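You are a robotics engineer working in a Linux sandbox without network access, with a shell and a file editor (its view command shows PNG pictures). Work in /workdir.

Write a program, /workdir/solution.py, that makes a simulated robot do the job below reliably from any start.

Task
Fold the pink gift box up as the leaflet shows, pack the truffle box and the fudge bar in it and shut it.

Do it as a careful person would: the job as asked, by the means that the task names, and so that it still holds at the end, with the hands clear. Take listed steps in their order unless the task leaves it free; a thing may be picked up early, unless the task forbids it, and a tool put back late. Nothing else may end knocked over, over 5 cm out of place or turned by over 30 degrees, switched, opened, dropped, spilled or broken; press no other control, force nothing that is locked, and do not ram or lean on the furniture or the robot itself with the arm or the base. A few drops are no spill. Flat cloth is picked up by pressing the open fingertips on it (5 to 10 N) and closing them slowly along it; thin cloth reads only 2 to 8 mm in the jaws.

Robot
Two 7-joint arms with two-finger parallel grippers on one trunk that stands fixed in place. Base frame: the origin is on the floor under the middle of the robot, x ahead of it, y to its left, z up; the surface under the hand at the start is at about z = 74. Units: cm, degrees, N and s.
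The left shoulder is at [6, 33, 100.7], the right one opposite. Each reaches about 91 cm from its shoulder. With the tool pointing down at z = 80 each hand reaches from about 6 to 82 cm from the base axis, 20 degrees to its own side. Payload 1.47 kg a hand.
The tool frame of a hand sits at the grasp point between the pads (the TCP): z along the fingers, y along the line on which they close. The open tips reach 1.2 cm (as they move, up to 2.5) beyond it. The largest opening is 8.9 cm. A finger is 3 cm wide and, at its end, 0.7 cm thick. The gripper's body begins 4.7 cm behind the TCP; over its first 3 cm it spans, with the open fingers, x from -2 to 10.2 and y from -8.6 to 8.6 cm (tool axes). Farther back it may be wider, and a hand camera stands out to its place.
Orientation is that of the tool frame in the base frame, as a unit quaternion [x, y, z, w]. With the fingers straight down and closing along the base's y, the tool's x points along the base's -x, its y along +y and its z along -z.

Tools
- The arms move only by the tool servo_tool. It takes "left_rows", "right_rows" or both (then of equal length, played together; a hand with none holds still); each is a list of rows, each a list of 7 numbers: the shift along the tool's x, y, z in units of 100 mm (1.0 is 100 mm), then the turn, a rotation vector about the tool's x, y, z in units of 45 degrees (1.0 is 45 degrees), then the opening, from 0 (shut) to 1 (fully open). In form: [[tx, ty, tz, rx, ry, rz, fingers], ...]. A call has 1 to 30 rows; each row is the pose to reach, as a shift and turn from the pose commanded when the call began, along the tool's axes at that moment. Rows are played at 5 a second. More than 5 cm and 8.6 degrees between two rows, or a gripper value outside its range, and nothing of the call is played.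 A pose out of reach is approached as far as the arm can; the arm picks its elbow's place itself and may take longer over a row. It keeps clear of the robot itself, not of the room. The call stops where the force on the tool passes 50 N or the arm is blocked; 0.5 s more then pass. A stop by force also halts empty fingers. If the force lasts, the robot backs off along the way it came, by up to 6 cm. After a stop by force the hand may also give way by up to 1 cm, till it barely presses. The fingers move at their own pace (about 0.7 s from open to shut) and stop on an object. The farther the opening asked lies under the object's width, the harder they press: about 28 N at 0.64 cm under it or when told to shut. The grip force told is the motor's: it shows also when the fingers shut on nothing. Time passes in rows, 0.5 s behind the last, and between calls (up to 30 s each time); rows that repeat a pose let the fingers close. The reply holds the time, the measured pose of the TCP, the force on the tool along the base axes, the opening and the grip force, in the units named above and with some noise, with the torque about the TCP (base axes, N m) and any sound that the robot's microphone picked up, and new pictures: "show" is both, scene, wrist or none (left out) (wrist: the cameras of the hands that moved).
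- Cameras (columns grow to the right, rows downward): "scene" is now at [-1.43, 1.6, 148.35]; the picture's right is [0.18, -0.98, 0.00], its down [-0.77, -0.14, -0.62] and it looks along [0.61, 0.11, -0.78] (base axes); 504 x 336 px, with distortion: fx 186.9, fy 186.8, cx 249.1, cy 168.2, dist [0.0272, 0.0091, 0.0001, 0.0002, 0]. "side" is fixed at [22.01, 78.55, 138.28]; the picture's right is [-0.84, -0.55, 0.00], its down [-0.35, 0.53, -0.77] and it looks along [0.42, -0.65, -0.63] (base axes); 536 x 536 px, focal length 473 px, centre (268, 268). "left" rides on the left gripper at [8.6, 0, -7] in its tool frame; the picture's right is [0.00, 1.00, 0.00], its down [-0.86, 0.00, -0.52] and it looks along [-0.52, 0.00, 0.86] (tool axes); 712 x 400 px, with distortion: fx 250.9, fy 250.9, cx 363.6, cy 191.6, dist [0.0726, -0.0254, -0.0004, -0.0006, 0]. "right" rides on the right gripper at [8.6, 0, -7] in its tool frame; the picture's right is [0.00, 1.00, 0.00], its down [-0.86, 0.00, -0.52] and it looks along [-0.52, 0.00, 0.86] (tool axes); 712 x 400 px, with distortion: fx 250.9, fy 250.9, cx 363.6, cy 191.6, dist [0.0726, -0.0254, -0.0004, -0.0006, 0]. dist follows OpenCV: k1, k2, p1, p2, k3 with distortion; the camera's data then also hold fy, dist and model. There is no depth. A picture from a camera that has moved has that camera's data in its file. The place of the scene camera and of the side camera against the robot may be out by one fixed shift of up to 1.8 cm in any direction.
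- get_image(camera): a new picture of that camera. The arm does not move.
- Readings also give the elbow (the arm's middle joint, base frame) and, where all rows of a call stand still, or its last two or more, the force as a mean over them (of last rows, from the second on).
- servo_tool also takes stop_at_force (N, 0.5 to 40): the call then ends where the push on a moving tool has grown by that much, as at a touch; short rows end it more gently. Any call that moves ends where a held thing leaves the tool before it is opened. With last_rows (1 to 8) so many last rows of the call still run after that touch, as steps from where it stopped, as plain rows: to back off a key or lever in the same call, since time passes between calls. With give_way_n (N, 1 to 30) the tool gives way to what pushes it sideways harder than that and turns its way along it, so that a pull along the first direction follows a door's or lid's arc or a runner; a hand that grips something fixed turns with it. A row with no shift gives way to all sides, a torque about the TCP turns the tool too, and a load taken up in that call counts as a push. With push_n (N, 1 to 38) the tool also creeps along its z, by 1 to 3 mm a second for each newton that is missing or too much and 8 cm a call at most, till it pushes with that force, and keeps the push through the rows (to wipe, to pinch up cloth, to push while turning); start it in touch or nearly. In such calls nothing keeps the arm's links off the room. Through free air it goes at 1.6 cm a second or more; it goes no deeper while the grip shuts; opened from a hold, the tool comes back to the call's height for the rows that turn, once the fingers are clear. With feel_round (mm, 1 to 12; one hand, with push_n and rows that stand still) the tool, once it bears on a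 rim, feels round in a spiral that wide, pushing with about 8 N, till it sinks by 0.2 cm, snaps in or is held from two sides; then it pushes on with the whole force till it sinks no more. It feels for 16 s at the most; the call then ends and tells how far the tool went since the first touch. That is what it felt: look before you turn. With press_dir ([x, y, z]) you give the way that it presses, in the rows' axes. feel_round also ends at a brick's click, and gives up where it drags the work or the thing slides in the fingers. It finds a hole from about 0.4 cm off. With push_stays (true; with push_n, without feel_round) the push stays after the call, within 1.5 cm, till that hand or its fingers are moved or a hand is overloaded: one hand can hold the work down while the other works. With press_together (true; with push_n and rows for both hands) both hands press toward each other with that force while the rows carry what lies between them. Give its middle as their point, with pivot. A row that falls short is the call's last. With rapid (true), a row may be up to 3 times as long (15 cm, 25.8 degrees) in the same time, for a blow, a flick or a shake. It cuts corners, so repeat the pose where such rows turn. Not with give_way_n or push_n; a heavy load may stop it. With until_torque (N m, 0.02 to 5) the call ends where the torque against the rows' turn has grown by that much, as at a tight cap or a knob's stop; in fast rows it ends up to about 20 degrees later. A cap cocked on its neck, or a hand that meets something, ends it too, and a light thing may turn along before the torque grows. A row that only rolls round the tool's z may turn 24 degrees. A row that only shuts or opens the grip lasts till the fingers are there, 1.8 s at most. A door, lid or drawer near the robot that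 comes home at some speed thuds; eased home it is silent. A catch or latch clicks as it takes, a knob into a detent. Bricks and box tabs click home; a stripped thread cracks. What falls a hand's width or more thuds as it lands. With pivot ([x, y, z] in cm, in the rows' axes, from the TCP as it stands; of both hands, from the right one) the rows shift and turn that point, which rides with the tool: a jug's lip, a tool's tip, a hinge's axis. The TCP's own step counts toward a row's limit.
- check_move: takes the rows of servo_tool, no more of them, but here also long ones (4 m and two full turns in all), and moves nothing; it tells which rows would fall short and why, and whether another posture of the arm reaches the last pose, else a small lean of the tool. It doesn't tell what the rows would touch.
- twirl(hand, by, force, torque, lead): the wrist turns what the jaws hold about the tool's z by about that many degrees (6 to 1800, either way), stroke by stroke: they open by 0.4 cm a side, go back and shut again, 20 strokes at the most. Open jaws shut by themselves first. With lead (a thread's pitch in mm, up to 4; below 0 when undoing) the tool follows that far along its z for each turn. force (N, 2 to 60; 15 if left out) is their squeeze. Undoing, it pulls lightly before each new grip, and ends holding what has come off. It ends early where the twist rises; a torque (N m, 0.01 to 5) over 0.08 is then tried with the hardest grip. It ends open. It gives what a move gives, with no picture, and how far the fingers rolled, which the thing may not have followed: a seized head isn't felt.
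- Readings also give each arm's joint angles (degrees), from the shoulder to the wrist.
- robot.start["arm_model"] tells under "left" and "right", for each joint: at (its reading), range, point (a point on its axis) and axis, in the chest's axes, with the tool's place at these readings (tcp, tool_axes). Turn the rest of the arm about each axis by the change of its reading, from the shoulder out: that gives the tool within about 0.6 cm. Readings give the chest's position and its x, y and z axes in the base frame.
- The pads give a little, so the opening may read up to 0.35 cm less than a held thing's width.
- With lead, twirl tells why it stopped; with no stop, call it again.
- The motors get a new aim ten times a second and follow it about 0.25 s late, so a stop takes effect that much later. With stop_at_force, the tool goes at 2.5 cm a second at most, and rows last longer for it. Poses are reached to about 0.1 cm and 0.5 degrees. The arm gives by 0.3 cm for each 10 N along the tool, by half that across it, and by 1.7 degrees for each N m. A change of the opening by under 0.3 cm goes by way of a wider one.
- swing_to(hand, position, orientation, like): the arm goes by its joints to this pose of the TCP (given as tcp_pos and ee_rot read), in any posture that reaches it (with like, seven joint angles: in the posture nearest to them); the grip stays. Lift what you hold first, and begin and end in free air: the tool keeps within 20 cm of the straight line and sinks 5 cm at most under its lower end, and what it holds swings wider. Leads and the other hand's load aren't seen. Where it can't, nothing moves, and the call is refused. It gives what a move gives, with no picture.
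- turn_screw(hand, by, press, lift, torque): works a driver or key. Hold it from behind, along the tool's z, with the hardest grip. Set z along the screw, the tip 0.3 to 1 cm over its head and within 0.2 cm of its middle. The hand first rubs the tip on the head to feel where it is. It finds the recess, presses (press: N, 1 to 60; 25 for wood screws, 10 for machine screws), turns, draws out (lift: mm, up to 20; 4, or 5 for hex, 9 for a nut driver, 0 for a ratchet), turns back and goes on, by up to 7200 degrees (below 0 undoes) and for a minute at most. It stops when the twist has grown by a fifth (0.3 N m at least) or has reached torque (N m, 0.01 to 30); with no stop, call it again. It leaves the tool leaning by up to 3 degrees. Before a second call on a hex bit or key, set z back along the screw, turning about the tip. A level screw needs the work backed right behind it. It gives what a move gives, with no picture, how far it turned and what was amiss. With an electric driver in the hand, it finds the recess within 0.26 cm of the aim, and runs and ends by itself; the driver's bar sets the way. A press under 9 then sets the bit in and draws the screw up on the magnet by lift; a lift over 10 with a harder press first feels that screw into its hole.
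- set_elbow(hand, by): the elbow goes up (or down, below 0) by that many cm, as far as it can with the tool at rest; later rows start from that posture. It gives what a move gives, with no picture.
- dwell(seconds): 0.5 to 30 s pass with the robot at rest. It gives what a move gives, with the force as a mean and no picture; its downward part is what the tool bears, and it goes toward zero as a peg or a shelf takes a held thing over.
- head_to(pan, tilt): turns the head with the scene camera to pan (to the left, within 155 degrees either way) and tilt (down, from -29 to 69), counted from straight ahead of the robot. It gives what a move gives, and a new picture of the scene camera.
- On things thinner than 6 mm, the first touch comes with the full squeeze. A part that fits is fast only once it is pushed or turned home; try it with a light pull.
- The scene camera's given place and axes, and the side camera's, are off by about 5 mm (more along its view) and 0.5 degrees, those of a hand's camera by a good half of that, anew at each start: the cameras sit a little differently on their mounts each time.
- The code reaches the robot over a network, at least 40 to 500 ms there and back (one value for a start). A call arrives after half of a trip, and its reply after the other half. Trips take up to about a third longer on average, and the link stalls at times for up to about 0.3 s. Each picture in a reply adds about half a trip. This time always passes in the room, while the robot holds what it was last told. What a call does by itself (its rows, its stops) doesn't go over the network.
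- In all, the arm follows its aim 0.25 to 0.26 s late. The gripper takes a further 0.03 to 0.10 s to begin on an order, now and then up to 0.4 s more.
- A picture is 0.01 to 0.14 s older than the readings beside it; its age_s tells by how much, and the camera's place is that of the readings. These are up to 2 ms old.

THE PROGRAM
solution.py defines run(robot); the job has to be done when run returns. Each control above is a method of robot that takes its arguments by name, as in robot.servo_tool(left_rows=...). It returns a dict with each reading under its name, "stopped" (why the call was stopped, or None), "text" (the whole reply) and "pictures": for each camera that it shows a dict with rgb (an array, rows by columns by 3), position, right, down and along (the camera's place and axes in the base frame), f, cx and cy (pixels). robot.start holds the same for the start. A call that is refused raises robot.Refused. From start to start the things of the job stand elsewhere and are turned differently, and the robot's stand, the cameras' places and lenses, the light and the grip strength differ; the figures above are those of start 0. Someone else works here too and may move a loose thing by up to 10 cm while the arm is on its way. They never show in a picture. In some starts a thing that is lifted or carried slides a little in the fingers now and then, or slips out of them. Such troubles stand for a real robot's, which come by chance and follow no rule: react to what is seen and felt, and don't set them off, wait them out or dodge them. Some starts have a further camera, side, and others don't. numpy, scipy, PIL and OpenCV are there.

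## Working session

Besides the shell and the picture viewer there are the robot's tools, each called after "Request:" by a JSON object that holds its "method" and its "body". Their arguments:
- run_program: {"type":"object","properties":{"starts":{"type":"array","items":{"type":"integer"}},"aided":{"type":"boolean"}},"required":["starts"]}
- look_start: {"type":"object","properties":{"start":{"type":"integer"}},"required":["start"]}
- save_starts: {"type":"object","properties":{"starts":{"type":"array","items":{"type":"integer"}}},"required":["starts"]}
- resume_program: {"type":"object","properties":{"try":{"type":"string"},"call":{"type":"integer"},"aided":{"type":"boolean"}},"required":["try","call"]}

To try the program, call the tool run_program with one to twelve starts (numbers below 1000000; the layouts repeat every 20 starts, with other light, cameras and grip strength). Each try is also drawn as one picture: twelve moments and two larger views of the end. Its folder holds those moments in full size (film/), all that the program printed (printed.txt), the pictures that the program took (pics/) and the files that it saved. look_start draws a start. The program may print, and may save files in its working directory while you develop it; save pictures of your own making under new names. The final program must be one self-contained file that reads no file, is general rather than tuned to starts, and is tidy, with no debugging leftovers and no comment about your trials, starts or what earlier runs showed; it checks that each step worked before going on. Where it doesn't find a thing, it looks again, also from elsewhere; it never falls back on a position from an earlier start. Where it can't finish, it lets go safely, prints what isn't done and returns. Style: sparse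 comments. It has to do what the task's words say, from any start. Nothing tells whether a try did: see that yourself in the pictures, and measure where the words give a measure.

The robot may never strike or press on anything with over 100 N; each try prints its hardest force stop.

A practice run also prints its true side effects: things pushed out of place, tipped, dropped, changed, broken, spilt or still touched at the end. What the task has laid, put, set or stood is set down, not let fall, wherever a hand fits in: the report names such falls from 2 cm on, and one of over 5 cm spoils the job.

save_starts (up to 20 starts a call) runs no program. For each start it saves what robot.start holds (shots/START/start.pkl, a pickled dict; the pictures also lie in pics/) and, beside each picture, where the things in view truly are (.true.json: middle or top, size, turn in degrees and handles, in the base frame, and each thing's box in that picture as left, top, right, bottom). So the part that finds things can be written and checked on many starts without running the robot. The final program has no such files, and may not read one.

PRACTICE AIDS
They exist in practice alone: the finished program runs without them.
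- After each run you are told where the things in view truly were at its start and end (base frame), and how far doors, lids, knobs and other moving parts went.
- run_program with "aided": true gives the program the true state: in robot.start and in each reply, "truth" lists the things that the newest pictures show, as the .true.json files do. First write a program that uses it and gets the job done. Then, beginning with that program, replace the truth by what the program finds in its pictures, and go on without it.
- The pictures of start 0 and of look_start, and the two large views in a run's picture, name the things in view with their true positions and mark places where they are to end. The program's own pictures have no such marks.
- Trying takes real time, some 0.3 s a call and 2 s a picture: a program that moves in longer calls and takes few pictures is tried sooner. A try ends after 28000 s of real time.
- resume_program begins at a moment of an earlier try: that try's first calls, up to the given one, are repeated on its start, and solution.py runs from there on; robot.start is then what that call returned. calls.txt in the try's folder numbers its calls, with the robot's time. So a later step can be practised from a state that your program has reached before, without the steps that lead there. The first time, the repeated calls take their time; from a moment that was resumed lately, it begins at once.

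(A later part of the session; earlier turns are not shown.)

```bash
cd /workdir/dev && cat table.py work.py walls.py
```

```text
CARD_TONE = (0.34, 0.0)
GRID = np.stack(np.meshgrid(np.arange(0.0, 120), np.arange(-70.0, 110), indexing="ij"), -1)


def disc(size):
    return cv2.getStructuringElement(cv2.MORPH_ELLIPSE, (size, size))


def find_box(views, like):
    """The box, wherever the most pink lies on the table."""
    cells = flat(GRID, like.o[2])
    pink = np.sum([sample(view.evidence, view.project(cells)) for view in views], 0)
    x, y = GRID[np.unravel_index(cv2.GaussianBlur(np.maximum(pink, 0), (0, 0), 10).argmax(), pink.shape)]
    rough = search(views, Box(x, y, like.o[2], 0, like.angles), 18, 180, 3)
    return fit(views, search(views, rough, 4, 12, 1), {})


def colour_cast(views, blank):
    """How far the card's colour in these pictures is from its own."""
    tones = np.concatenate([sample(np.dstack([v.red, v.blue, v.pink]), v.project(blank.at(FACE_POINT))) for v in views])
    tones = tones[tones[:, 2] > 0.6, :2]
    return np.median(tones, 0) - CARD_TONE if len(tones) > 30 else np.zeros(2)


def distances(free):
    free = np.uint8(free)
    return cv2.distanceTransform(free, cv2.DIST_L2, 5) - cv2.distanceTransform(1 - free, cv2.DIST_L2, 5)


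class Stage:
    """What some of the work asks of the box's place: poses of the hands, and points that must be on the table."""

    def __init__(self, liked, turns, shape, poses, footing):
        self.liked, self.turns, self.poses, self.footing = liked, turns, poses, flat(footing)
        R, t = placed(shape)
        self.rim = (np.einsum("nij,nj->ni", R[EDGE_PANEL], EDGE_POINT) + t[EDGE_PANEL])[::6]


class Table:
    """The near edge, and how far each place is from anything that is not bare wood."""

    def __init__(self, views, blank, chains):
        self.z, self.chains = blank.o[2], chains
        cells = flat(GRID, self.z)
        steep = [np.linalg.norm(cells - view.pos, axis=-1) < 2.2 * (view.pos[2] - self.z) for view in views]
        bare = np.max([sample(view.wood, view.project(cells)) * near for view, near in zip(views, steep)], 0) > 0.5
        under = cv2.dilate(np.uint8(label_at(blank.local(cells)[..., :2]) >= 0), disc(3))
        bare = cv2.morphologyEx(np.uint8(bare) | under, cv2.MORPH_CLOSE, disc(3))
        parts = cv2.connectedComponents(cv2.morphologyEx(bare, cv2.MORPH_OPEN, disc(9)))[1]
        self.free = parts == np.bincount(parts[under > 0]).argmax()
        self.edge = float(np.median(self.free.argmax(0)[self.free.any(0)])) + 1
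        # Only the leaflet, at the back of the table, stands higher than the sweets on their slab.
        self.low, self.high = (distances(self.free | (GRID[..., 0] < self.edge + depth)) for depth in (3, 48))

    def room(self, points):
        cells = (points[..., :2] - GRID[0, 0])[..., ::-1]
        return np.where(points[..., 2] < self.z + 6, sample(self.low, cells, -9.0), sample(self.high, cells, -9.0)).min(-1)

    def cost(self, stage, spots, yaw):
        def at(points):
            return spots[:, None] + np.asarray(points) @ rot(UP, yaw).T

        lack = 2 * np.maximum(0, 2.5 - self.room(at(stage.rim)))
        lack += 4 * np.maximum(0, self.edge + 2 - at(stage.footing)[..., 0].min(1))
        for hand, q in stage.poses:
            z = q.R[:, 2]
            fingers = at([q.p + 2 * z + s * (q.w / 2 + 1) * q.R[:, 1] for s in (-1, 1)])
            lack += np.maximum(0, 3.5 - self.room(fingers)) + np.maximum(0, 9 - self.room(at([q.p - 12 * z, q.p - 25 * z]))) / 2
            lack += self.chains[hand].strain(at([q.p])[:, 0], rot(UP, yaw) @ z)
        return lack + 0.05 * np.linalg.norm(spots[:, :2] - stage.liked[:2], axis=1) + 0.04 * abs(wrapped(yaw - stage.liked[2]))

    def best_place(self, stage, box):
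        """The best place for the work, and how much worse the box stands now."""
        spots = flat(list(product(np.arange(34.0, 72), np.arange(0.0, 48))), self.z)
        costs = np.array([self.cost(stage, spots, yaw) for yaw in stage.turns])
        i, j = np.unravel_index(costs.argmin(), costs.shape)
        askew = max(0, min(abs(wrapped(box.yaw - yaw)) for yaw in stage.turns) - 7)
        return Box(*spots[j], stage.turns[i], box.angles), self.cost(stage, box.o[None], box.yaw)[0] + askew - costs.min()


JOINT_GIVE = np.array([3e-6, 2e-5, 8e-6, 8e-6, 5e-5, 3e-5, 5e-5])
OTHER = {"left": "right", "right": "left"}
MIDDLE = np.array([0.0, 5.5, 0.0])
TABLE_HEIGHT = 74.0


class Job:
    """The arms, the cameras and what is known of the box. Poses given to its methods are in the box's frame."""

    def __init__(self, robot):
        self.robot, self.arms = robot, Arms(robot)
        self.mounts = {name: np.zeros(6) for name in (*HANDS, "scene")}
        self.casts = {name: np.zeros(2) for name in self.mounts}
        self.box, self.table, self.settled = None, None, set()

    def view(self, name):
        return View(name, self.robot.get_image(camera=name)["pictures"][name], self.mounts[name], self.casts[name])

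    def refit(self, views, box):
        return fit(views, box, {name: 4.0 for name in box.angles if name not in self.settled})

    def read(self, views, box, changed, guesses):
        judge = Judge(views, box)
        box = max((self.refit(views, box.folded(**changed).folded(**guess)) for guess in guesses), key=judge.score)
        if changed:
            scanned = box
            for name in changed:
                scanned = judge.scan(scanned, name)
            box = max(box, self.refit(views, scanned), key=judge.score)
        return box, judge.trusts(box)

    def see(self, changed={}, guesses=({},), cameras=HANDS, reach=(12, 24)):
        """Find the box anew, with the creases that were changed; returns how far it had moved."""
        old, views = self.box, [self.view(name) for name in cameras]
        box, sure = self.read(views, old, changed, guesses)
        if not sure:
            views += [self.view(name) for name in self.mounts if name not in cameras]
            judge = Judge(views, old)
            found = self.read(views, search(views, old.folded(**changed), *reach, 1.5), changed, guesses)[0]
            box = max(box, found, key=judge.score)
            if not judge.trusts(box):
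                box = max(box, self.read(views, find_box(views, box), changed, guesses)[0], key=judge.score)
                if support(views, box)[0] < 60:
                    raise Stop("the box is not to be seen")
        self.box = box
        return np.linalg.norm(box.o - old.o) + abs(wrapped(box.yaw - old.yaw)) / 4

    def move(self, hand, path, **options):
        self.move_both({hand: [path] if isinstance(path, Pose) else path}, **options)

    def move_both(self, paths, **options):
        self.arms.must({hand: [self.box.pose(q) for q in path] for hand, path in paths.items()}, **options)

    def here(self, hand):
        aim = self.arms.aim[hand]
        return Pose(self.box.local(aim.p), self.box.R.T @ aim.R, aim.w)

    def hover(self, hand, pose, back=6.0, up=5.0):
        self.move(hand, [pose.back(back).moved(up * UP)] * 2, cm=4.8, deg=8.4)

    def approach(self, aim, back=6.0, up=5.0):
        """Hover short of the poses that aim gives for the box, until the box is seen to stay where it is."""
        for _ in range(3):
            for hand, pose in aim(self.box).items():
                self.hover(hand, pose, back, up)
            if self.see() < 1.5:
                return aim(self.box)
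        raise Stop("the box does not stay in its place")

    def lookout(self, hand):
        """A pose on the hand's own side, clear of the box, from which its camera sees the box."""
        side = -SIGN[hand]
        x, y, z = self.box.o
        return Pose([np.clip(x - 4, 36, 52), y + 26 * side, z + 22], leaning([0, side], 55), MAX_OPEN)

    def park(self, hand, back=6.0, up=5.0):
        q, goal = self.arms.aim[hand].back(back), self.lookout(hand)
        end = goal if angle_between(q.R, goal.R) < 68 else goal.but(R=q.R)
        self.arms.go({hand: [q, q.moved(up * UP), end, end]}, cm=4.8, deg=8.4)
        if np.linalg.norm(self.arms.aim[hand].p - goal.p) > 12:
            raise Stop(f"the {hand} hand could not be drawn back")
        if angle_between(self.arms.aim[hand].R, goal.R) > 1 or self.arms.awkward(hand, goal, 35):
            self.arms.swing(hand, goal)

    def park_both(self):
        for hand in HANDS:
            if np.linalg.norm(self.arms.aim[hand].p - self.lookout(hand).p) > 3:
                self.park(hand)

    def give(self, hand):
        jacobian = self.arms.chain[hand].forward(np.radians(self.arms.joints(hand)))[2][:3]
        return (jacobian * JOINT_GIVE) @ jacobian.T

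    def press(self, hands, force):
        """Bear straight down, making up for the way the arms give."""
        arms, felt = self.arms, {h: np.zeros(3) for h in hands}
        for _ in range(4):
            arms.must({h: [arms.aim[h].moved(-0.85 * self.give(h) @ (force * UP - felt[h]))] * 5 for h in hands})
            felt = {h: arms.force(h) for h in hands}
            if all(abs(f[2] - force) < 0.15 * force + 0.5 and np.linalg.norm(f[:2]) < 0.1 * force + 0.7 for f in felt.values()):
                break

    @contextmanager
    def holding_down(self, hand, pose, force=18.0):
        self.move(hand, [pose.moved([0, 0, 1.5]), pose.moved([0, 0, 0.4]), pose, pose])
        rest = self.arms.aim[hand]
        self.press([hand], force)
        yield
        self.arms.must({hand: [rest, rest, rest.moved(0.5 * UP), rest.moved(2 * UP)]})


def survey(job):
    """Find the blank, learn from it how the cameras sit, and map the table."""
    arms = job.arms
    views = [View(name, picture) for name, picture in job.robot.start["pictures"].items() if name in job.mounts]
    job.box = find_box(views, Box(0, 0, TABLE_HEIGHT, 0))
    for k, (dx, dy, height, turn, lean) in enumerate(((-6, 15, 18, 125, 0), (-4, 26, 21, 70, 50), (0, 15, 16, 20, 20))):
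        poses = {}
        for hand in HANDS:
            side, shoulder = -SIGN[hand], arms.chain[hand].shoulder * [1, 1, 0]
            out = (job.box.at(MIDDLE) + [dx, side * dy, 0] - shoulder) * [1, 1, 0]
            p = shoulder + unit(out) * np.clip(np.linalg.norm(out), 38, 60) + (TABLE_HEIGHT + height) * UP
            poses[hand] = Pose(p, leaning(-rot(UP, -side * turn) @ out, lean), MAX_OPEN)
            if k == 0:
                arms.swing(hand, poses[hand])
        if k > 0:
            arms.go({hand: [pose] * 4 for hand, pose in poses.items()}, cm=4.8, deg=8.4)
        views += [job.view(name) for name in (job.mounts if k == 1 else HANDS)]
    job.box = find_box(views, job.box)
    for name in job.mounts:
        own = [view for view in views if view.name == name]
        job.casts[name] = colour_cast(own, job.box)
        for view in own:
            view.set_cast(job.casts[name])
    job.box = fit(views, job.box, {}, job.mounts, (9, 6, 4, 3, 2, 2, 2, 2))
    if not Judge(views, job.box).trusts(job.box):
        raise Stop("the flat box was not found")
    job.table = Table(views, job.box, arms.chain)


SCOOP_OPEN = 4.5
BLANK = Box(0, 0, 0, 0)
RIM = flat(np.concatenate([np.linspace(a, b, 5) for *_, shape in PANELS.values() for a, b in zip(shape, np.roll(shape, 1, 0))]))
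DRAG_PAIRS = [((-14, 0), (14, 0)), ((-13.5, 9.6), (13.5, -9.6)), ((-13.5, -9.6), (13.5, 9.6)), ((0, 28.5), (0, -9.5)),
              ((-12.3, 20.5), (13.5, -9.6)), ((12.3, 20.5), (-13.5, -9.6))]


def standing(u, v, R):
    """Closed fingers with their lowest edge on the flat card at (u, v)."""
    return finger_at([u, v, CARD], R, x=-PAD_HALF)


def ramp(crease, deg, length, pitch, depth, over=0.0, roll=0.0, yaw=0.0, finger=0, gap=SCOOP_OPEN):
    """The fingers' narrow side against a flap's free edge, reaching past it by depth."""
    R = leaning(crease.out, 0)
    y = R[:, 1]
    R = rot(np.cross(UP, crease.out), pitch) @ rot(np.cross(crease.out, y), yaw) @ rot(np.cross(y, UP), roll) @ R
    side = finger * (gap / 2 + PAD_THICK)
    edge = crease.at(deg, length - over) - crease.along(deg + 90) * CARD / 2
    return finger_at(edge + side * y, R, gap, x=PAD_HALF, y=side, up=depth)


def scoop(crease, length, top, lift=1.1, over=0.5, gap=SCOOP_OPEN):
    """One finger lifts the edge by friction, the other gets below it and takes it up like a ramp."""
    def deg(height):
        return np.degrees(np.arcsin(height / length))

    clear = 0.12
    roll = np.degrees(np.arcsin((lift - clear) / (gap + 2 * PAD_THICK)))
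    path = [ramp(crease, 0, length, -1.5, -clear, o, -1.5, 4, 1, gap) for o in (-1.0, -0.3, 0, over / 2, over)]
    path += [ramp(crease, deg(s * (lift - clear)), length, -1.5, -clear, over, s * (roll + 1.5) - 1.5, 4, 1, gap) for s in (0.35, 0.7, 1)]
    path += [ramp(crease, deg(lift - clear), length, 0, -clear, over, roll, 0, 1, gap)]
    path += [ramp(crease, deg(lift), length, 0, lift - clear, over, roll, -4, -1, gap)]
    for s in (0.2, 0.4, 0.6, 0.8, 1):
        path.append(ramp(crease, deg(lift + 2.2 * s), length, 35 * s, lift - clear, over * (1 - 0.4 * s), roll * (1 - s), -4, -1, gap))
    for a in steps(deg(lift + 2.2), 55, min(6.0, 100 / length))[1:]:
        s = (a - deg(lift + 2.2)) / (55 - deg(lift + 2.2))
        path.append(ramp(crease, a, length, 35, lift - clear + 0.6 * s, 0.6 * over * (1 - s), 0, -4 * (1 - s), -1, gap))
    R = leaning(crease.out, 35)
    for a in steps(55, top, min(8.0, 140 / length))[1:]:
        path.append(finger_at(crease.at(a, length - lift - 0.5) - crease.along(a + 90) * CARD / 2, R, gap, x=PAD_HALF))
    return path


def wall_scoop(name):
    crease = BLANK.crease(name)
    length, *how = (WALL, 75) if name == "front" else (TUCK_END - HALF_V, 72, 1.5, 0.4)
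    path = scoop(crease, length, *how)
    return path, [ramp(crease, a, length, 35, depth) for a, depth in ((55, 1.5), (42, 1.5), (32, 1.0), (32, -1.5))]


def front_path():
    """The front wall pushed far over, since it springs half way back."""
    crease = BLANK.crease("front")
    path = [ramp(crease, a, WALL, 35, depth) for a, depth in ((30, -1), (30, 1), (40, 1.3), (50, 1.3))]
    for a in steps(60, 171):
        point = crease.at(a, np.interp(a, [60, 100, 180], [5.0, 5.6, 4.4])) - crease.along(a + 90) * CARD / 2
        path.append(finger_at(point, leaning([0, -1], np.interp(a, [60, 110], [35, 3])), SCOOP_OPEN, x=PAD_HALF))
    return path, path[:5:-2] + [path[6].moved([0, -4, 3])]


def back_path(now):
    crease, angles = BLANK.crease("back", (-4, HALF_V)), steps(now - 6, 140, 5)
    path = [pushing(crease, a, np.interp(a, [70, 125], [16.5, 10]), leaning([0, 1], np.interp(a, [45, 110], [65, 30])), SCOOP_OPEN)
            for a in angles]
    back = [q for q, a in zip(path, angles) if a > 62][::-2]
    return [path[0].moved(11 * crease.along(angles[0]))] + path, back + [back[-1].moved([0, 6, 0])]


BASE_HOLD = standing(0, 0.5, leaning([0, -1], 25))
FLAP_HOLD = standing(-21, 1, leaning([-0.3, -1], 35))


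def back_stage():
    poses = [("right", BASE_HOLD), ("right", FLAP_HOLD), ("left", wall_scoop("back")[0][0]), ("left", back_path(24)[0][0])]
    return Stage((51, 14, 0), (0, -10, -20), BLANK.folded(front=80), poses, [(-21, 1)])


def front_stage(job):
    later = job.table.best_place(back_stage(), job.box)[0]
    poses = [("right", wall_scoop("front")[0][0]), ("right", front_path()[0][-1]), ("left", standing(-4.5, 4, leaning([0, 1], 45)))]
    return Stage((*later.o[:2], later.yaw), (0, -10, -20, -30), BLANK, poses, [(-12, -13), (-12, 13)])


def plan_drag(job, goal):
    """The pair of panels and the way that bring the flat blank nearest to its goal in one stroke."""
    box, table, best = job.box, job.table, (np.inf, None, None)
    need = wrapped(goal.yaw - box.yaw)
    need += np.clip(0.6 * need, -15, 15)
    shoulders = [job.arms.chain[h].shoulder[:2] for h in HANDS]
    for pair in DRAG_PAIRS + [p[::-1] for p in DRAG_PAIRS]:
        d = box.R @ flat(np.subtract(*pair), 0)
        line = np.degrees(np.arctan2(d[1], d[0]))
        if not 35 <= line <= 145:
            continue
        for share, dx, dy, bulge in product((1, 0.6), (0, -4, 3), (0, 6, 12), (0, 6, 12)):
            turn = share * np.clip(need, 33 - line, 147 - line)
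            end, way = goal.at(MIDDLE) + [dx, dy, 0], []
            for k in np.linspace(0, 1, 13):
                centre = box.at(MIDDLE) * (1 - k) + end * k + np.array([dx / 2, bulge, 0]) * np.sin(np.pi * k)
                way.append(Box(*(centre - rot(UP, box.yaw + k * turn) @ MIDDLE), box.yaw + k * turn))
            room = table.room(np.array([b.at(RIM) for b in way]))
            tips = np.array([b.at(flat(pair)) for b in way])
            far = np.linalg.norm(tips[..., :2] - shoulders, axis=-1)
            cost = (abs(need - turn) / 4 + np.hypot(dx, dy) / (1 + abs(need) / 60) + 0.1 * bulge + 0.05 * max(far.max(), 70)
                    + 10 * max(0, min(2.5, room[0]) - room.min()) + 30 * max(0, table.edge + 3 - tips[..., 0].min())
                    + 5 * max(0, far.max() - 76) + 5 * max(0, 27 - far.min()))
            best = min(best, (cost, pair, way), key=lambda c: c[0])
    return best[1:]


def drag(job, pair, way):
    arms = job.arms
    facing = {h: [0.6 * unit(arms.chain[h].shoulder[:2] * [1, 2.2] - way[6].at(flat(p))[:2])[0], -0.8 * SIGN[h]] for h, p in zip(HANDS, pair)}

    def poses(box, z=0.0):
        return {h: finger_at(box.at(flat(p, CARD + z)), leaning(facing[h], 28), x=-PAD_HALF) for h, p in zip(HANDS, pair)}

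    above = poses(way[0], 12)
    if not arms.go(above, cm=4.8, deg=8.4) or any(arms.awkward(h, above[h], 60) for h in HANDS):
        for h in sorted(HANDS, key=lambda h: SIGN[h] * (above[h].p - arms.aim[h].p)[1]):
            arms.swing(h, above[h])
    arms.must({h: [poses(way[0], z)[h] for z in (1.5, 0.5, 0, 0)] for h in HANDS})
    job.press(HANDS, 7.0)
    sunk = {h: arms.aim[h].p - q.p for h, q in poses(way[0]).items()}
    arms.go({h: [poses(b)[h].moved(sunk[h]) for b in way + way[-1:] * 2] for h in HANDS}, cm=1.5)
    job.box = way[8]
    arms.must({h: [arms.aim[h].moved(z * UP - sunk[h]) for z in (0, 0.5, 14, 14)] for h in HANDS})
    job.see(cameras=["left", "scene"], reach=(12, 45))


def place_blank(job):
    stage = front_stage(job)
    for _ in range(9):
        goal, worse = job.table.best_place(stage, job.box)
        pair, way = plan_drag(job, goal) if worse > 1.5 else (None, None)
        if pair is None:
            break
        drag(job, pair, way)
    if worse > 8:
        raise Stop("the blank could not be slid to where the hands can work on it")


def lift_flap(job, hand, name, holding):
    path, back = wall_scoop(name)
    job.approach(lambda box: {OTHER[hand]: holding, hand: path[0]})
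    with job.holding_down(OTHER[hand], holding):
        job.see()
        job.move(hand, [path[0].moved(UP)])
        job.move(hand, path + path[-1:] * 3)
        job.move(hand, back, cm=2)


def raise_front(job):
    path, back = front_path()
    if job.box["front"] < 22:
        place_blank(job)
        job.park_both()
        lift_flap(job, "right", "front", standing(0, 0.5, leaning(job.box.R[1], 40)))
    else:
        job.approach(lambda box: {"left": standing(-4.5, 4, leaning(box.R[1], 45)), "right": path[0]})
    with job.holding_down("left", standing(-4.5, 4, leaning(job.box.R[1], 45))):
        job.see({"front": 33})
        if job.box["front"] < 22:
            raise Stop("the front wall stayed flat")
        job.move("right", path + path[-1:] * 3)
        job.move("right", back)
    job.park_both()
    job.see({"front": 82, "left front ear": -32, "right front ear": -32})


def raise_back(job):
    bring(job, back_stage())
    if job.box["back"] < 15:
        lift_flap(job, "left", "back", BASE_HOLD)
        job.move("right", job.here("right").moved([0, -2, 10]))
        job.hover("right", FLAP_HOLD)
    else:
        job.approach(lambda box: {"right": FLAP_HOLD, "left": back_path(box["back"])[0][0]})
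    with job.holding_down("right", FLAP_HOLD, 16):
        job.see({"back": 24})
        if job.box["back"] < 15:
            raise Stop("the back wall stayed flat")
        path, back = back_path(job.box["back"])
        job.move("left", path + path[-1:] * 3)
        job.move("left", back)
    job.park_both()
    job.box = job.box.folded(lid=0)
    job.see({"back": 66})
```

```bash
cd /workdir/dev && cat sides.py pack.py lid.py aid.py
```

```text
def astride(box, name, side, u, lean, w=0.0):
    """Fingers on both sides of an upright panel, leaning along it toward one side."""
    crease, end = box.crease(name, (u, PANELS[name][1][1])), np.array([SIGN[side], 0, 0])
    up, (cos, sin) = crease.along(box[name]), (np.cos(np.radians(lean)), np.sin(np.radians(lean)))
    return finger_at(crease.at(box[name], 3.4 if name == "front" else 9.0), frame(-up * cos - end * sin, x=up * sin - end * cos)).but(w=w)


def ear_path(box, side, end):
    s, back = SIGN[side], end == "back"
    crease = box.crease(f"{side} {end} ear", (s * EAR_U, HALF_V + 2.7 if back else -HALF_V - 3.7))
    path = []
    for a in steps(-40 if back else -80, 140 if back else 168, 12):
        swing = np.radians(np.interp(a, [40, 130], [0, 40]) if back else 0)
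        lean = np.interp(a, [40, 130], [58, 42]) if back else np.interp(a, [-50, 20], [0, 22])
        path.append(pushing(crease, a, 4.4, leaning([s * np.cos(swing), -np.sin(swing)], lean)))
    return path


def rolled(box, side, outer, inner):
    """The side wall with its outer part at one angle and its inner part pointing at another."""
    top = min((inner - outer) / 2, 90)
    return box.folded(**{side + " outer": outer, side + " top": top, side + " inner": inner - outer - top})


def one_finger(point, normal, R, w, finger):
    """Pose in which one finger of the open hand touches a plane at a point, pressing along its normal."""
    outline = (PAD_HALF, 0, 0), (PAD_HALF, PAD_THICK, 0), (1.1, 1.35, -1.0)
    corners = np.array([(-x, finger * (w / 2 + y), z) for x, y, z in outline]) @ R.T
    lead = corners @ normal
    weight = np.exp((lead - lead.max()) / 0.15)
    contact = weight @ corners / weight.sum()
    return finger_at(np.asarray(point, float) - contact - normal * (lead.max() - contact @ normal), R, w)


def nutcracker(point, normal, R, back, back_normal, most):
    """One finger presses at a point while the other reaches to the plane behind it."""
    finger = 1 if R[:, 1] @ back_normal > 0 else -1
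    w = most
    for _ in range(2):
        pose = one_finger(point, normal, R, w, finger)
        tip = pose.p + R @ [0, -finger * w / 2, reach(w)]
        w = float(np.clip(w + (tip - back) @ back_normal / max(finger * R[:, 1] @ back_normal, 0.2), 0, most))
    return one_finger(point, normal, R, w, finger)


def lift_path(box, side, top=98):
    """From below a side flap that stands off the table, up to upright."""
    crease, length = box.crease(side + " outer"), SIDE_END - HALF_U
    path = [ramp(crease, a, length, 35, d, gap=0) for a, d in ((14, -1.5), (14, 1.4), (22, 1.7), (30, 2), (38, 2.2), (46, 2.3))]
    return path + [pushing(crease, a, 10.6, leaning(crease.out, 35)) for a in steps(55, top)]


def roll_path(box, side):
    """The top and the inner wall rolled over the ears, with the other finger backing the outer wall."""
    s, wall = SIGN[side], box.crease(side + " outer")

    def turned(deg):
        return rot([0, s, 0], np.interp(deg, [180, 215], [20, 0])) @ leaning([0, -1], 35)

    def contact(deg):
        hinge = rolled(box, side, 92, deg).crease(side + " inner", (s * 17.8, -1.6)).o
        r, normal = np.interp(deg, [110, 140, 215, 240, 270], [3.7, 4.3, 4.6, 4.5, 3.5]), wall.along(deg + 90)
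        return hinge + r * wall.along(deg) - normal * CARD / 2, normal

    point, normal = contact(105)
    a, b = Pose(point, leaning(wall.out, 35), 0), Pose(point, turned(105), 0)
    turning, rolling = [touching(point, normal, a.towards(b, k).R) for k in np.linspace(0, 1, 9)], []
    for deg in np.r_[steps(105, 180, 11)[1:], steps(180, 270, 7)[1:]]:
        back = wall.at(90, 3) + np.interp(deg, [140, 190], [1.5, -0.15]) * wall.out
        rolling.append(nutcracker(*contact(deg), turned(deg), back, -wall.out, np.interp(deg, [105, 150], [0, 7])))
    return turning, rolling


class Grip:
    """One hand's hold on the front wall or the lid."""

    def __init__(self, hand, name, u, lean):
        self.hand, self.name, self.u, self.lean = hand, name, u, lean

    def pose(self, box, w=0.0):
        return astride(box, self.name, self.hand, self.u, self.lean, w)

    def take(self, job, **angles):
        q = job.approach(lambda box: {self.hand: self.pose(box, 4.0 if self.name == "front" else 7.0)}, 9, 2)[self.hand]
        job.move(self.hand, [q.back(7.5), q, q] + [q.but(w=0)] * 3, cm=2.5)
        if not 0.1 < job.arms.width(self.hand) < 0.8:
            raise Stop(f"the {self.hand} hand missed the card")
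        self.set(job, **angles)

    def set(self, job, **angles):
        """Bring the held panels to these angles and bear on them a little."""
        way = [job.box.folded(**{k: job.box[k] * (1 - s) + a * s for k, a in angles.items()}) for s in (0.25, 0.5, 0.75, 1, 1, 1)]
        job.move(self.hand, [self.pose(b).moved(-0.12 * UP) for b in way], cm=1.5, deg=4)
        job.box = way[-1]

    def leave(self, job):
        job.move(self.hand, [job.here(self.hand).but(w=4.5)] * 3)
        job.park(self.hand, 8, 3)


FRONT_GRIP = {hand: Grip(hand, "front", 5 * SIGN[hand], 35) for hand in HANDS}
LID_GRIP = Grip("left", "lid", -8.8, 84)


def plan_carry(job, goal):
    """The grip with which the right arm can slide the box farthest toward its goal, and the way."""
    box, best = job.box.folded(front=88), (np.inf,)
    way = [Box(*(box.o + s * (goal.o - box.o)), box.yaw + s * wrapped(goal.yaw - box.yaw), box.angles) for s in np.linspace(0, 1, 13)]
    for u, lean in product((4, -4), (0, 20, -15)):
        grip = Grip("right", "front", u, lean)
        poses = [b.pose(grip.pose(box)) for b in way]
        strain = np.maximum.accumulate([job.arms.chain["right"].strain(q.p[None], q.R[:, 2])[0] for q in poses])
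        for n in (12, 9, 6, 4):
            best = min(best, (strain[n] + (12 - n) / 2 + 0.2 * (u < 0) + 0.3 * (lean < 0), grip, way[:n + 1]), key=lambda c: c[0])
    return best[1:]


def bring(job, stage, slack=1.0):
    """Slide the box by its front wall to a good place for the next work."""
    for _ in range(3):
        goal, worse = job.table.best_place(stage, job.box)
        if worse < slack:
            return
        rest = job.box["front"]
        grip = plan_carry(job, goal)[0]
        grip.take(job, front=88)
        way, q = plan_carry(job, goal)[1], job.here("right")
        if job.arms.go({"right": [b.pose(q.moved(0.25 * UP)) for b in way] + [way[-1].pose(q)] * 2}, cm=2, deg=4):
            job.box = way[-1]
        grip.leave(job)
        job.box = job.box.folded(front=rest)
        job.park_both()
        job.see(reach=(12, 45))


def side_scoop(side):
    crease, length = BLANK.crease(side + " outer"), TAB_END - HALF_U
    path = scoop(crease, length, 97, lift=1.3, over=0.45, gap=6.0)
    return path, path[-2:-6:-1] + [ramp(crease, a, length, 35, depth, gap=6.0) for a, depth in ((55, 1.5), (42, 1.5), (36, 1), (36, -2))]


def side_stage():
    shape = BLANK.folded(front=88, back=62)
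    poses = [("left", LID_GRIP.pose(shape))]
    for side in HANDS:
        poses += [(side, q) for q in (side_scoop(side)[0][0], ear_path(shape, side, "back")[0], roll_path(shape, side)[1][-1])]
    return Stage((47, 16, -90), (-90,), shape, poses, [(0, -HALF_V - 1)])


def fold_ears(job):
    bring(job, side_stage())
    for side in ("right", "left"):
        ends = [end for end in ("back", "front") if job.box[f"{side} {end} ear"] < 60]
        if not ends:
            continue
        grip = FRONT_GRIP[OTHER[side]]
        grip.take(job, front=88)
        for end in ends:
            path = ear_path(job.box, side, end)
            job.hover(side, path[0], 8, 2)
            job.move(side, path + path[-1:] * 3, cm=2.5)
            job.move(side, path[-2:-9 if end == "back" else -10:-1], cm=3)
            job.park(side, 7, 3)
            job.see({f"{side} {end} ear": 72 if end == "back" else 87}, cameras=[side])
        grip.leave(job)


def raise_sides(job):
    bring(job, side_stage(), 4)
    for side in HANDS:
        if job.box[side + " outer"] > 30:
            continue
        grip, (path, back) = FRONT_GRIP[OTHER[side]], side_scoop(side)
        grip.take(job, front=80)
        job.hover(side, path[0], 0, 6)
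        job.see()
        job.move(side, [path[0].moved(UP)])
        job.move(side, path + path[-1:] * 3)
        job.move(side, back, cm=3)
        job.park(side, 3, 3)
        job.see({side + " outer": 45}, cameras=[side])
        grip.set(job, front=91)
        grip.leave(job)
        job.box = job.box.folded(front=84)


def latched(side):
    return {side + " outer": 90, side + " top": 80, side + " inner": 99, side + " front ear": 90, side + " back ear": 90}


def pinch_side(job, side, pose):
    """Squeeze the double wall, easing off until the inner wall has slid all the way down."""
    for w in (0, 1.3, 0, 1.3, 0, 1.6, 0):
        job.move(side, [pose.but(w=w).moved(0.2 * UP)] * 4)
        if w == 0 and job.arms.width(side) < 1.1:
            break
    job.move(side, [pose.but(w=3.5).moved(0.2 * UP)] * 3 + [pose.but(w=3.5).back(8)] * 2)


def seat_tabs(job, side, clicks):
    """Press on the wall's top until its tabs click into their slots."""
    q = finger_at([10.4 * SIGN[side], -0.8, WALL + CARD], leaning([0, -1], 35), x=-PAD_HALF)
    job.move(side, [q.moved(2 * UP)] * 3 + [q.moved(0.5 * UP)])
    for depth in (0.2, 0.45, 0.7, 0.95):
        job.move(side, [q.moved(-depth * UP)] * 4)
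        if job.arms.clicks >= clicks or job.arms.force(side)[2] > 18:
            break
    job.move(side, [q, q.moved(0.5 * UP), q.moved(2 * UP)])


def roll_side(job, side):
    if side + " inner" in job.settled:
        return
    first = OTHER[side] + " inner" not in job.settled
    grip, clicks = LID_GRIP if first else FRONT_GRIP[OTHER[side]], job.arms.clicks
    grip.take(job, **({"back": 68} if first else {"front": 89}))
    path, aside = lift_path(job.box, side), np.array([2.0 * SIGN[side], 0, 0])
    job.hover(side, path[0].moved(aside), 4, 3)
    job.move(side, [path[0].moved(aside + UP)] + path + path[-1:] * 2, cm=2.5)
    if first:
        grip.set(job, back=91, lid=job.box["lid"] + 2)
    turning, rolling = roll_path(job.box, side)
    job.move(side, turning + turning[-1:] * 2, cm=2.5)
    job.box = job.box.folded(**{side + " top": 6, side + " inner": 5, side + " front ear": 90, side + " back ear": 90})
    job.see({side + " outer": 90})
    if job.box[side + " outer"] < 75:
        raise Stop(f"the {side} wall did not come up")
    for part in (rolling[:9], rolling[9:15], rolling[15:18], rolling[18:]):
        job.move(side, part + part[-1:] * 2, cm=2.5)
        if np.linalg.norm(job.arms.force(side)) > 28:
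            raise Stop(f"the {side} inner wall jammed")
    pinch_side(job, side, rolling[-1])
    job.box = job.box.folded(**latched(side))
    job.see(guesses=[{}, {side + " outer": 50, side + " top": 56, side + " inner": 36}])
    if job.box[side + " outer"] < 80:
        raise Stop(f"the {side} wall sprang open")
    if job.arms.clicks < clicks + 2:
        seat_tabs(job, side, clicks + 2)
    job.park(side, 7, 2)
    if job.arms.clicks > clicks:
        job.box = job.box.folded(**latched(side))
        job.settled.update(latched(side))
    grip.leave(job)
    job.box = job.box.folded(lid=0, back=84)


SWEET = np.array([10.5, 4.4, 1.8])
SWEET_LEAN = 28


def on_sweet(foot, toward, w=SWEET[1]):
    """Fingers astride a sweet whose underside has its middle at foot, leaning along it."""
    toward = unit([*toward[:2], 0])
    return finger_at(foot + 0.7 * toward + 0.25 * UP, leaning(toward, SWEET_LEAN), SWEET[1], x=-PAD_HALF).but(w=w)


def choose_grip(job, foot, yaw, goal):
    best = (np.inf,)
    for hand, turn in product(HANDS, (0, 180)):
        pose = on_sweet(foot, rot(UP, yaw + turn)[:, 0], 7.0)
        found = [job.arms.chain[hand].posture(q) for q in (pose, pose.moved(10 * UP), goal)]
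        cost = sum(10 * miss + cost + max(0, 0.9 - q[3]) for q, miss, cost in found) + (hand == "left")
        best = min(best, (cost, hand, pose), key=lambda c: c[0])
    return best[1:]


def turn_round(shoulder, a, b):
    """From one pose to another of the same lean, turning the way the wrist allows."""
    def outward(q):
        return np.degrees(np.arctan2(*(q.p - shoulder)[1::-1]))

    def heading(q):
        return (np.degrees(np.arctan2(q.R[1, 0], q.R[0, 0])) - outward(q) + 180) % 360 - 180

    turn = heading(b) + outward(b) - heading(a) - outward(a)
    return [a.but(p=a.p + s * (b.p - a.p), R=rot(UP, s * turn) @ a.R) for s in np.linspace(0, 1, 7)]


def pack(J, foot, yaw, u):
    arms = job.arms
    goal = J.box.pose(on_sweet(np.array([u, 0.3, CARD]), [0, -1], 0))
    hand, pose = choose_grip(J, foot, yaw, goal)
    log("pack", hand, np.round(pose.p, 1))
    arms.swing(hand, pose.moved(12 * UP))
    empty = arms.mean_force(hand)
    arms.go({hand: [pose.moved(2.5 * UP), pose, pose, pose.but(w=0), pose.but(w=0)]}, cm=3)
    log("width", arms.last[hand + "_gripper_width"], arms.mean_force(hand))
    lifted = pose.but(w=0).moved(7.5 * UP)
    way = [goal.moved(J.box.R @ d) for d in ((24 - u, -5, 8.5), (0, -3, 8.5), (0, 0, 8), (0, 0, 1.0))]
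    if not arms.go({hand: turn_round(arms.chain[hand].shoulder, lifted, way[0]) + way + way[-1:]}, cm=3, carrying=True):
        raise Stop("carry")
    arms.go({hand: goal.moved(-0.4 * UP)}, cm=0.25, stop_at_force=3, carrying=True)
    log("set", np.round(arms.pose(hand).p - goal.p, 2), arms.force(hand))
    q = arms.aim[hand].but(w=5.2)
    arms.go({hand: [q, q, q.moved(7 * UP)]}, cm=2.5)
    return hand


def on_wing(box, side, w=0.0, tilt=17):
    """Fingers astride a wing's upper edge."""
    crease = box.crease(side + " wing", (SIGN[side] * LID_U, LID_V + 8.7))
    out, up = crease.along(box.angles.get(side + " wing", 0)), box.crease("lid").along(box.angles.get("lid", 0))
    z = -(up * np.cos(np.radians(tilt)) + out * np.sin(np.radians(tilt)))
    return finger_at(crease.o + 3.1 * out, frame(z, x=-out)).but(w=w)


def on_tuck(box, side, w=0.0):
    """Fingers astride the tuck flap's end."""
    crease = box.crease("tuck", (SIGN[side] * 6.0, TUCK_V))
    deg = box.angles.get("tuck", 0)
    return finger_at(crease.at(deg, 3.8), frame([-SIGN[side], 0, 0], x=-crease.along(deg))).but(w=w)


def on_lid(box, side, r=5.8, u=2.5):
    crease = box.crease("lid", (SIGN[side] * u, LID_V))
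    return pushing(crease, box.angles["lid"], r, rot([0, SIGN[side], 0], 15) @ leaning([0, -1], -8))


def beside(side, w):
    return Pose([22 * SIGN[side], -1, 17], rot([0, SIGN[side], 0], 10) @ leaning([0, -1], 5), w)


def off_wing(q, side):
    """Out from below the lid to beside the box."""
    q = q.but(w=2.4)
    clear = q.moved(-3.2 * q.R[:, 2])
    return [q, q, clear, Pose(clear.p + [7.5 * SIGN[side], 0, 1], rot([1, 0, 0], -10) @ q.R, 2.4), beside(side, 2.4)]


def at_tuck(box):
    crease = box.crease("tuck", (1.0, TUCK_V))
    return pushing(crease, box.angles["tuck"], min(4.2, crease.o[2] - 8.5), leaning([0.15, -1], 42))


def backstop(box, gap=0.0):
    """Open fingers behind the top of the back wall."""
    R = rot([0, 1, 0], -35) @ leaning([0, -1], -14)
    return finger_at(box.crease("back").at(box.angles["back"], 4.5) + [0, CARD / 2 + gap, 0], R, 3.6, x=-PAD_HALF)


def steering(box, r, lean, w=5.0):
    """The front fingertip on the tuck flap, the rear one over the lid."""
    crease, deg = box.crease("tuck"), box.angles["tuck"]
    R, normal = rot([1, 0, 0], lean) @ frame(-UP, x=[-1, 0, 0]), crease.along(deg + 90)
    sunk = max(0.0, -PAD_THICK * R[:, 1] @ normal)
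    return finger_at(crease.at(deg, r) - normal * (CARD / 2 + sunk), R, w, y=-w / 2)


TUCKING = [(51, 46, 3.6, 28), (53, 60, 3.6, 28), (55, 72, 3.6, 28), (56, 82, 3.6, 28), (57, 92, 3.6, 28), (58, 102, 3.6, 28),
           (60, 110, 3.6, 28), (64, 112, 3.6, 28), (69, 109, 3.4, 26), (74, 104, 2.4, 17), (79, 99, 1.4, 8)]


import pickle, os, time, glob
TRUE = {"front": "front wall", "back": "back wall", "lid": "lid", "tuck": "tuck flap"}
for _s in HANDS:
    TRUE.update({_s + " outer": _s + " outer wall", _s + " top": _s + " wall top", _s + " inner": _s + " inner wall",
                 _s + " front ear": _s + " front ear", _s + " back ear": _s + " back ear", _s + " wing": _s + " lid wing"})
SHORT = {k: "".join(w[0] for w in k.split()).capitalize() if " " in k else k for k in TRUE}
np.set_printoptions(precision=2, suppress=True, linewidth=200)


def log(*a):
    with open("log.txt", "a") as f:
        print(*a, file=f)


def things(r):
    t = r.get("truth") or []
    if isinstance(t, dict):
        t = t["things"]
    return {x["name"]: x for x in t}


def true_box(T, old):
    n = "pink gift box"
    angles = {k: T[n + " " + v]["now"] for k, v in TRUE.items() if n + " " + v in T}
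    model = Box(0, 0, 0, 0, {**old.angles, **angles})
    P, Q = [], []
    if n in T:
        P.append((0, 0)), Q.append(T[n]["centre"][:2])
    for k in ("front", "back", "lid", "tuck", "left outer", "right outer", "left top", "right top", "left inner", "right inner"):
        chain, seen = k, True
        while chain != "base":
            seen, chain = seen and n + " " + TRUE[chain] in T, PANELS[chain][0]
        if seen:
            P.append(model.crease(k).o[:2]), Q.append(T[n + " " + TRUE[k]]["pivot"][:2])
    if len(P) < 3:
        return Box(*old.o, old.yaw, angles) if n not in T else Box(*T[n]["centre"][:2], 74.0, T[n]["yaw"], angles)
    P, Q = np.array(P, float), np.array(Q, float)
    a, b = P - P.mean(0), Q - Q.mean(0)
    yaw = np.degrees(np.arctan2((a[:, 0] * b[:, 1] - a[:, 1] * b[:, 0]).sum(), (a * b).sum()))
    o = Q.mean(0) - rot(UP, yaw)[:2, :2] @ P.mean(0)
    return Box(o[0], o[1], 74.0, yaw, angles)


class Spy:
    """Counts calls and keeps the truth of the pictures."""

    def __init__(self, robot, calls=0):
        self._robot, self.calls, self.T, self.t = robot, calls, things(robot.start), robot.start["t"]
        self.start, self.Refused = robot.start, robot.Refused
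        if "arm_model" not in self.start:
            self.start = {**self.start, "arm_model": pickle.load(open("/workdir/shots/7/start.pkl", "rb"))["arm_model"]}

    def __getattr__(self, name):
        def call(**k):
            self.calls += 1
            try:
                r = getattr(self._robot, name)(**k)
            except self.Refused as e:
                log("   refused", name, str(e)[:200])
                raise
            self.t = r.get("t", self.t)
            if r.get("pictures"):
                self.T.update(things(r))
            else:
                self.T = {}
            if name == "swing_to":
                log("   swing", k["hand"], np.round(k["like"]).astype(int).tolist(), r["stopped"] or "")
            if name == "servo_tool":
                skip = ("stops so far", "left joints allow", "right joints allow", "t:", "left_", "right_", "chest", "head pan", "time")
                notes = [l for l in r["text"].split("\n") if l.strip() and not l.startswith(skip) and "by as much as was asked" not in l]
                if notes:
                    log("   ! [%d]" % self.calls, " / ".join(notes).replace("; the commanded pose is now the measured one", "").replace("approached as far as the arm can", "")[:170])
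            return r
        return call


def compare(job, old, tag):
    T, box = job.robot.T, job.box
    s = " ".join("%s=%.0f" % (SHORT[k], v) for k, v in box.angles.items() if old is None or abs(v - old[k]) >= 2.5)
    if old is not None:
        d, t = old.local(box.o)[:2], wrapped(box.yaw - old.yaw)
        if np.abs(d).max() > 0.3 or abs(t) > 1:
            s += " moved %s %.1f" % (np.round(d, 1).tolist(), t)
    true = true_box(T, box)
    d, t = true.local(box.o), wrapped(box.yaw - true.yaw)
    e = " ".join("%s%+.0f" % (SHORT[k], box[k] - v) for k, v in true.angles.items() if abs(box[k] - v) > 3.5)
    if "pink gift box" in T and T["pink gift box"]["tilt"] > 1:
        e += " TILT %s" % T["pink gift box"]["tilt"]
    log("  %s [%d t=%.0f]" % (tag, job.robot.calls, job.robot.t), s, "| err %.2f %.2f %.1f" % (d[0], d[1], t), e)
    return true


_see, _read, _view = Job.see, Job.read, Job.view
RECORD = []


def see(job, *a, **k):
    old, job.shots, job.notes = job.box, [], []
    try:
        return _see(job, *a, **k)
    finally:
        true = compare(job, old, sys._getframe(1).f_code.co_name + " " + " ".join(job.notes))
        RECORD.append(dict(call=job.robot.calls, old=(old.o, old.yaw, old.angles), args=(a, k), shots=job.shots, true=(true.o, true.yaw, true.angles),
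                           got=(job.box.o, job.box.yaw, job.box.angles), mounts=job.mounts, casts=job.casts, settled=set(job.settled), T=dict(job.robot.T)))
        pickle.dump(RECORD, open("sees.pkl", "wb"))


def read(job, views, *a):
    box, sure = _read(job, views, *a)
    _, pink, wood = Judge(views, box).covered(box)
    seen, expected = support(views, box)
    job.notes.append("%d/%d w%.0f%s" % (seen, expected, 1000 * wood / max(pink, 1), "" if sure else "?"))
    return box, sure


def view(job, name):
    v = _view(job, name)
    job.shots.append((name, job.robot.calls, v.told[0]))
    return v


import sys
Job.see, Job.read, Job.view, Job.shots = see, read, view, []
```

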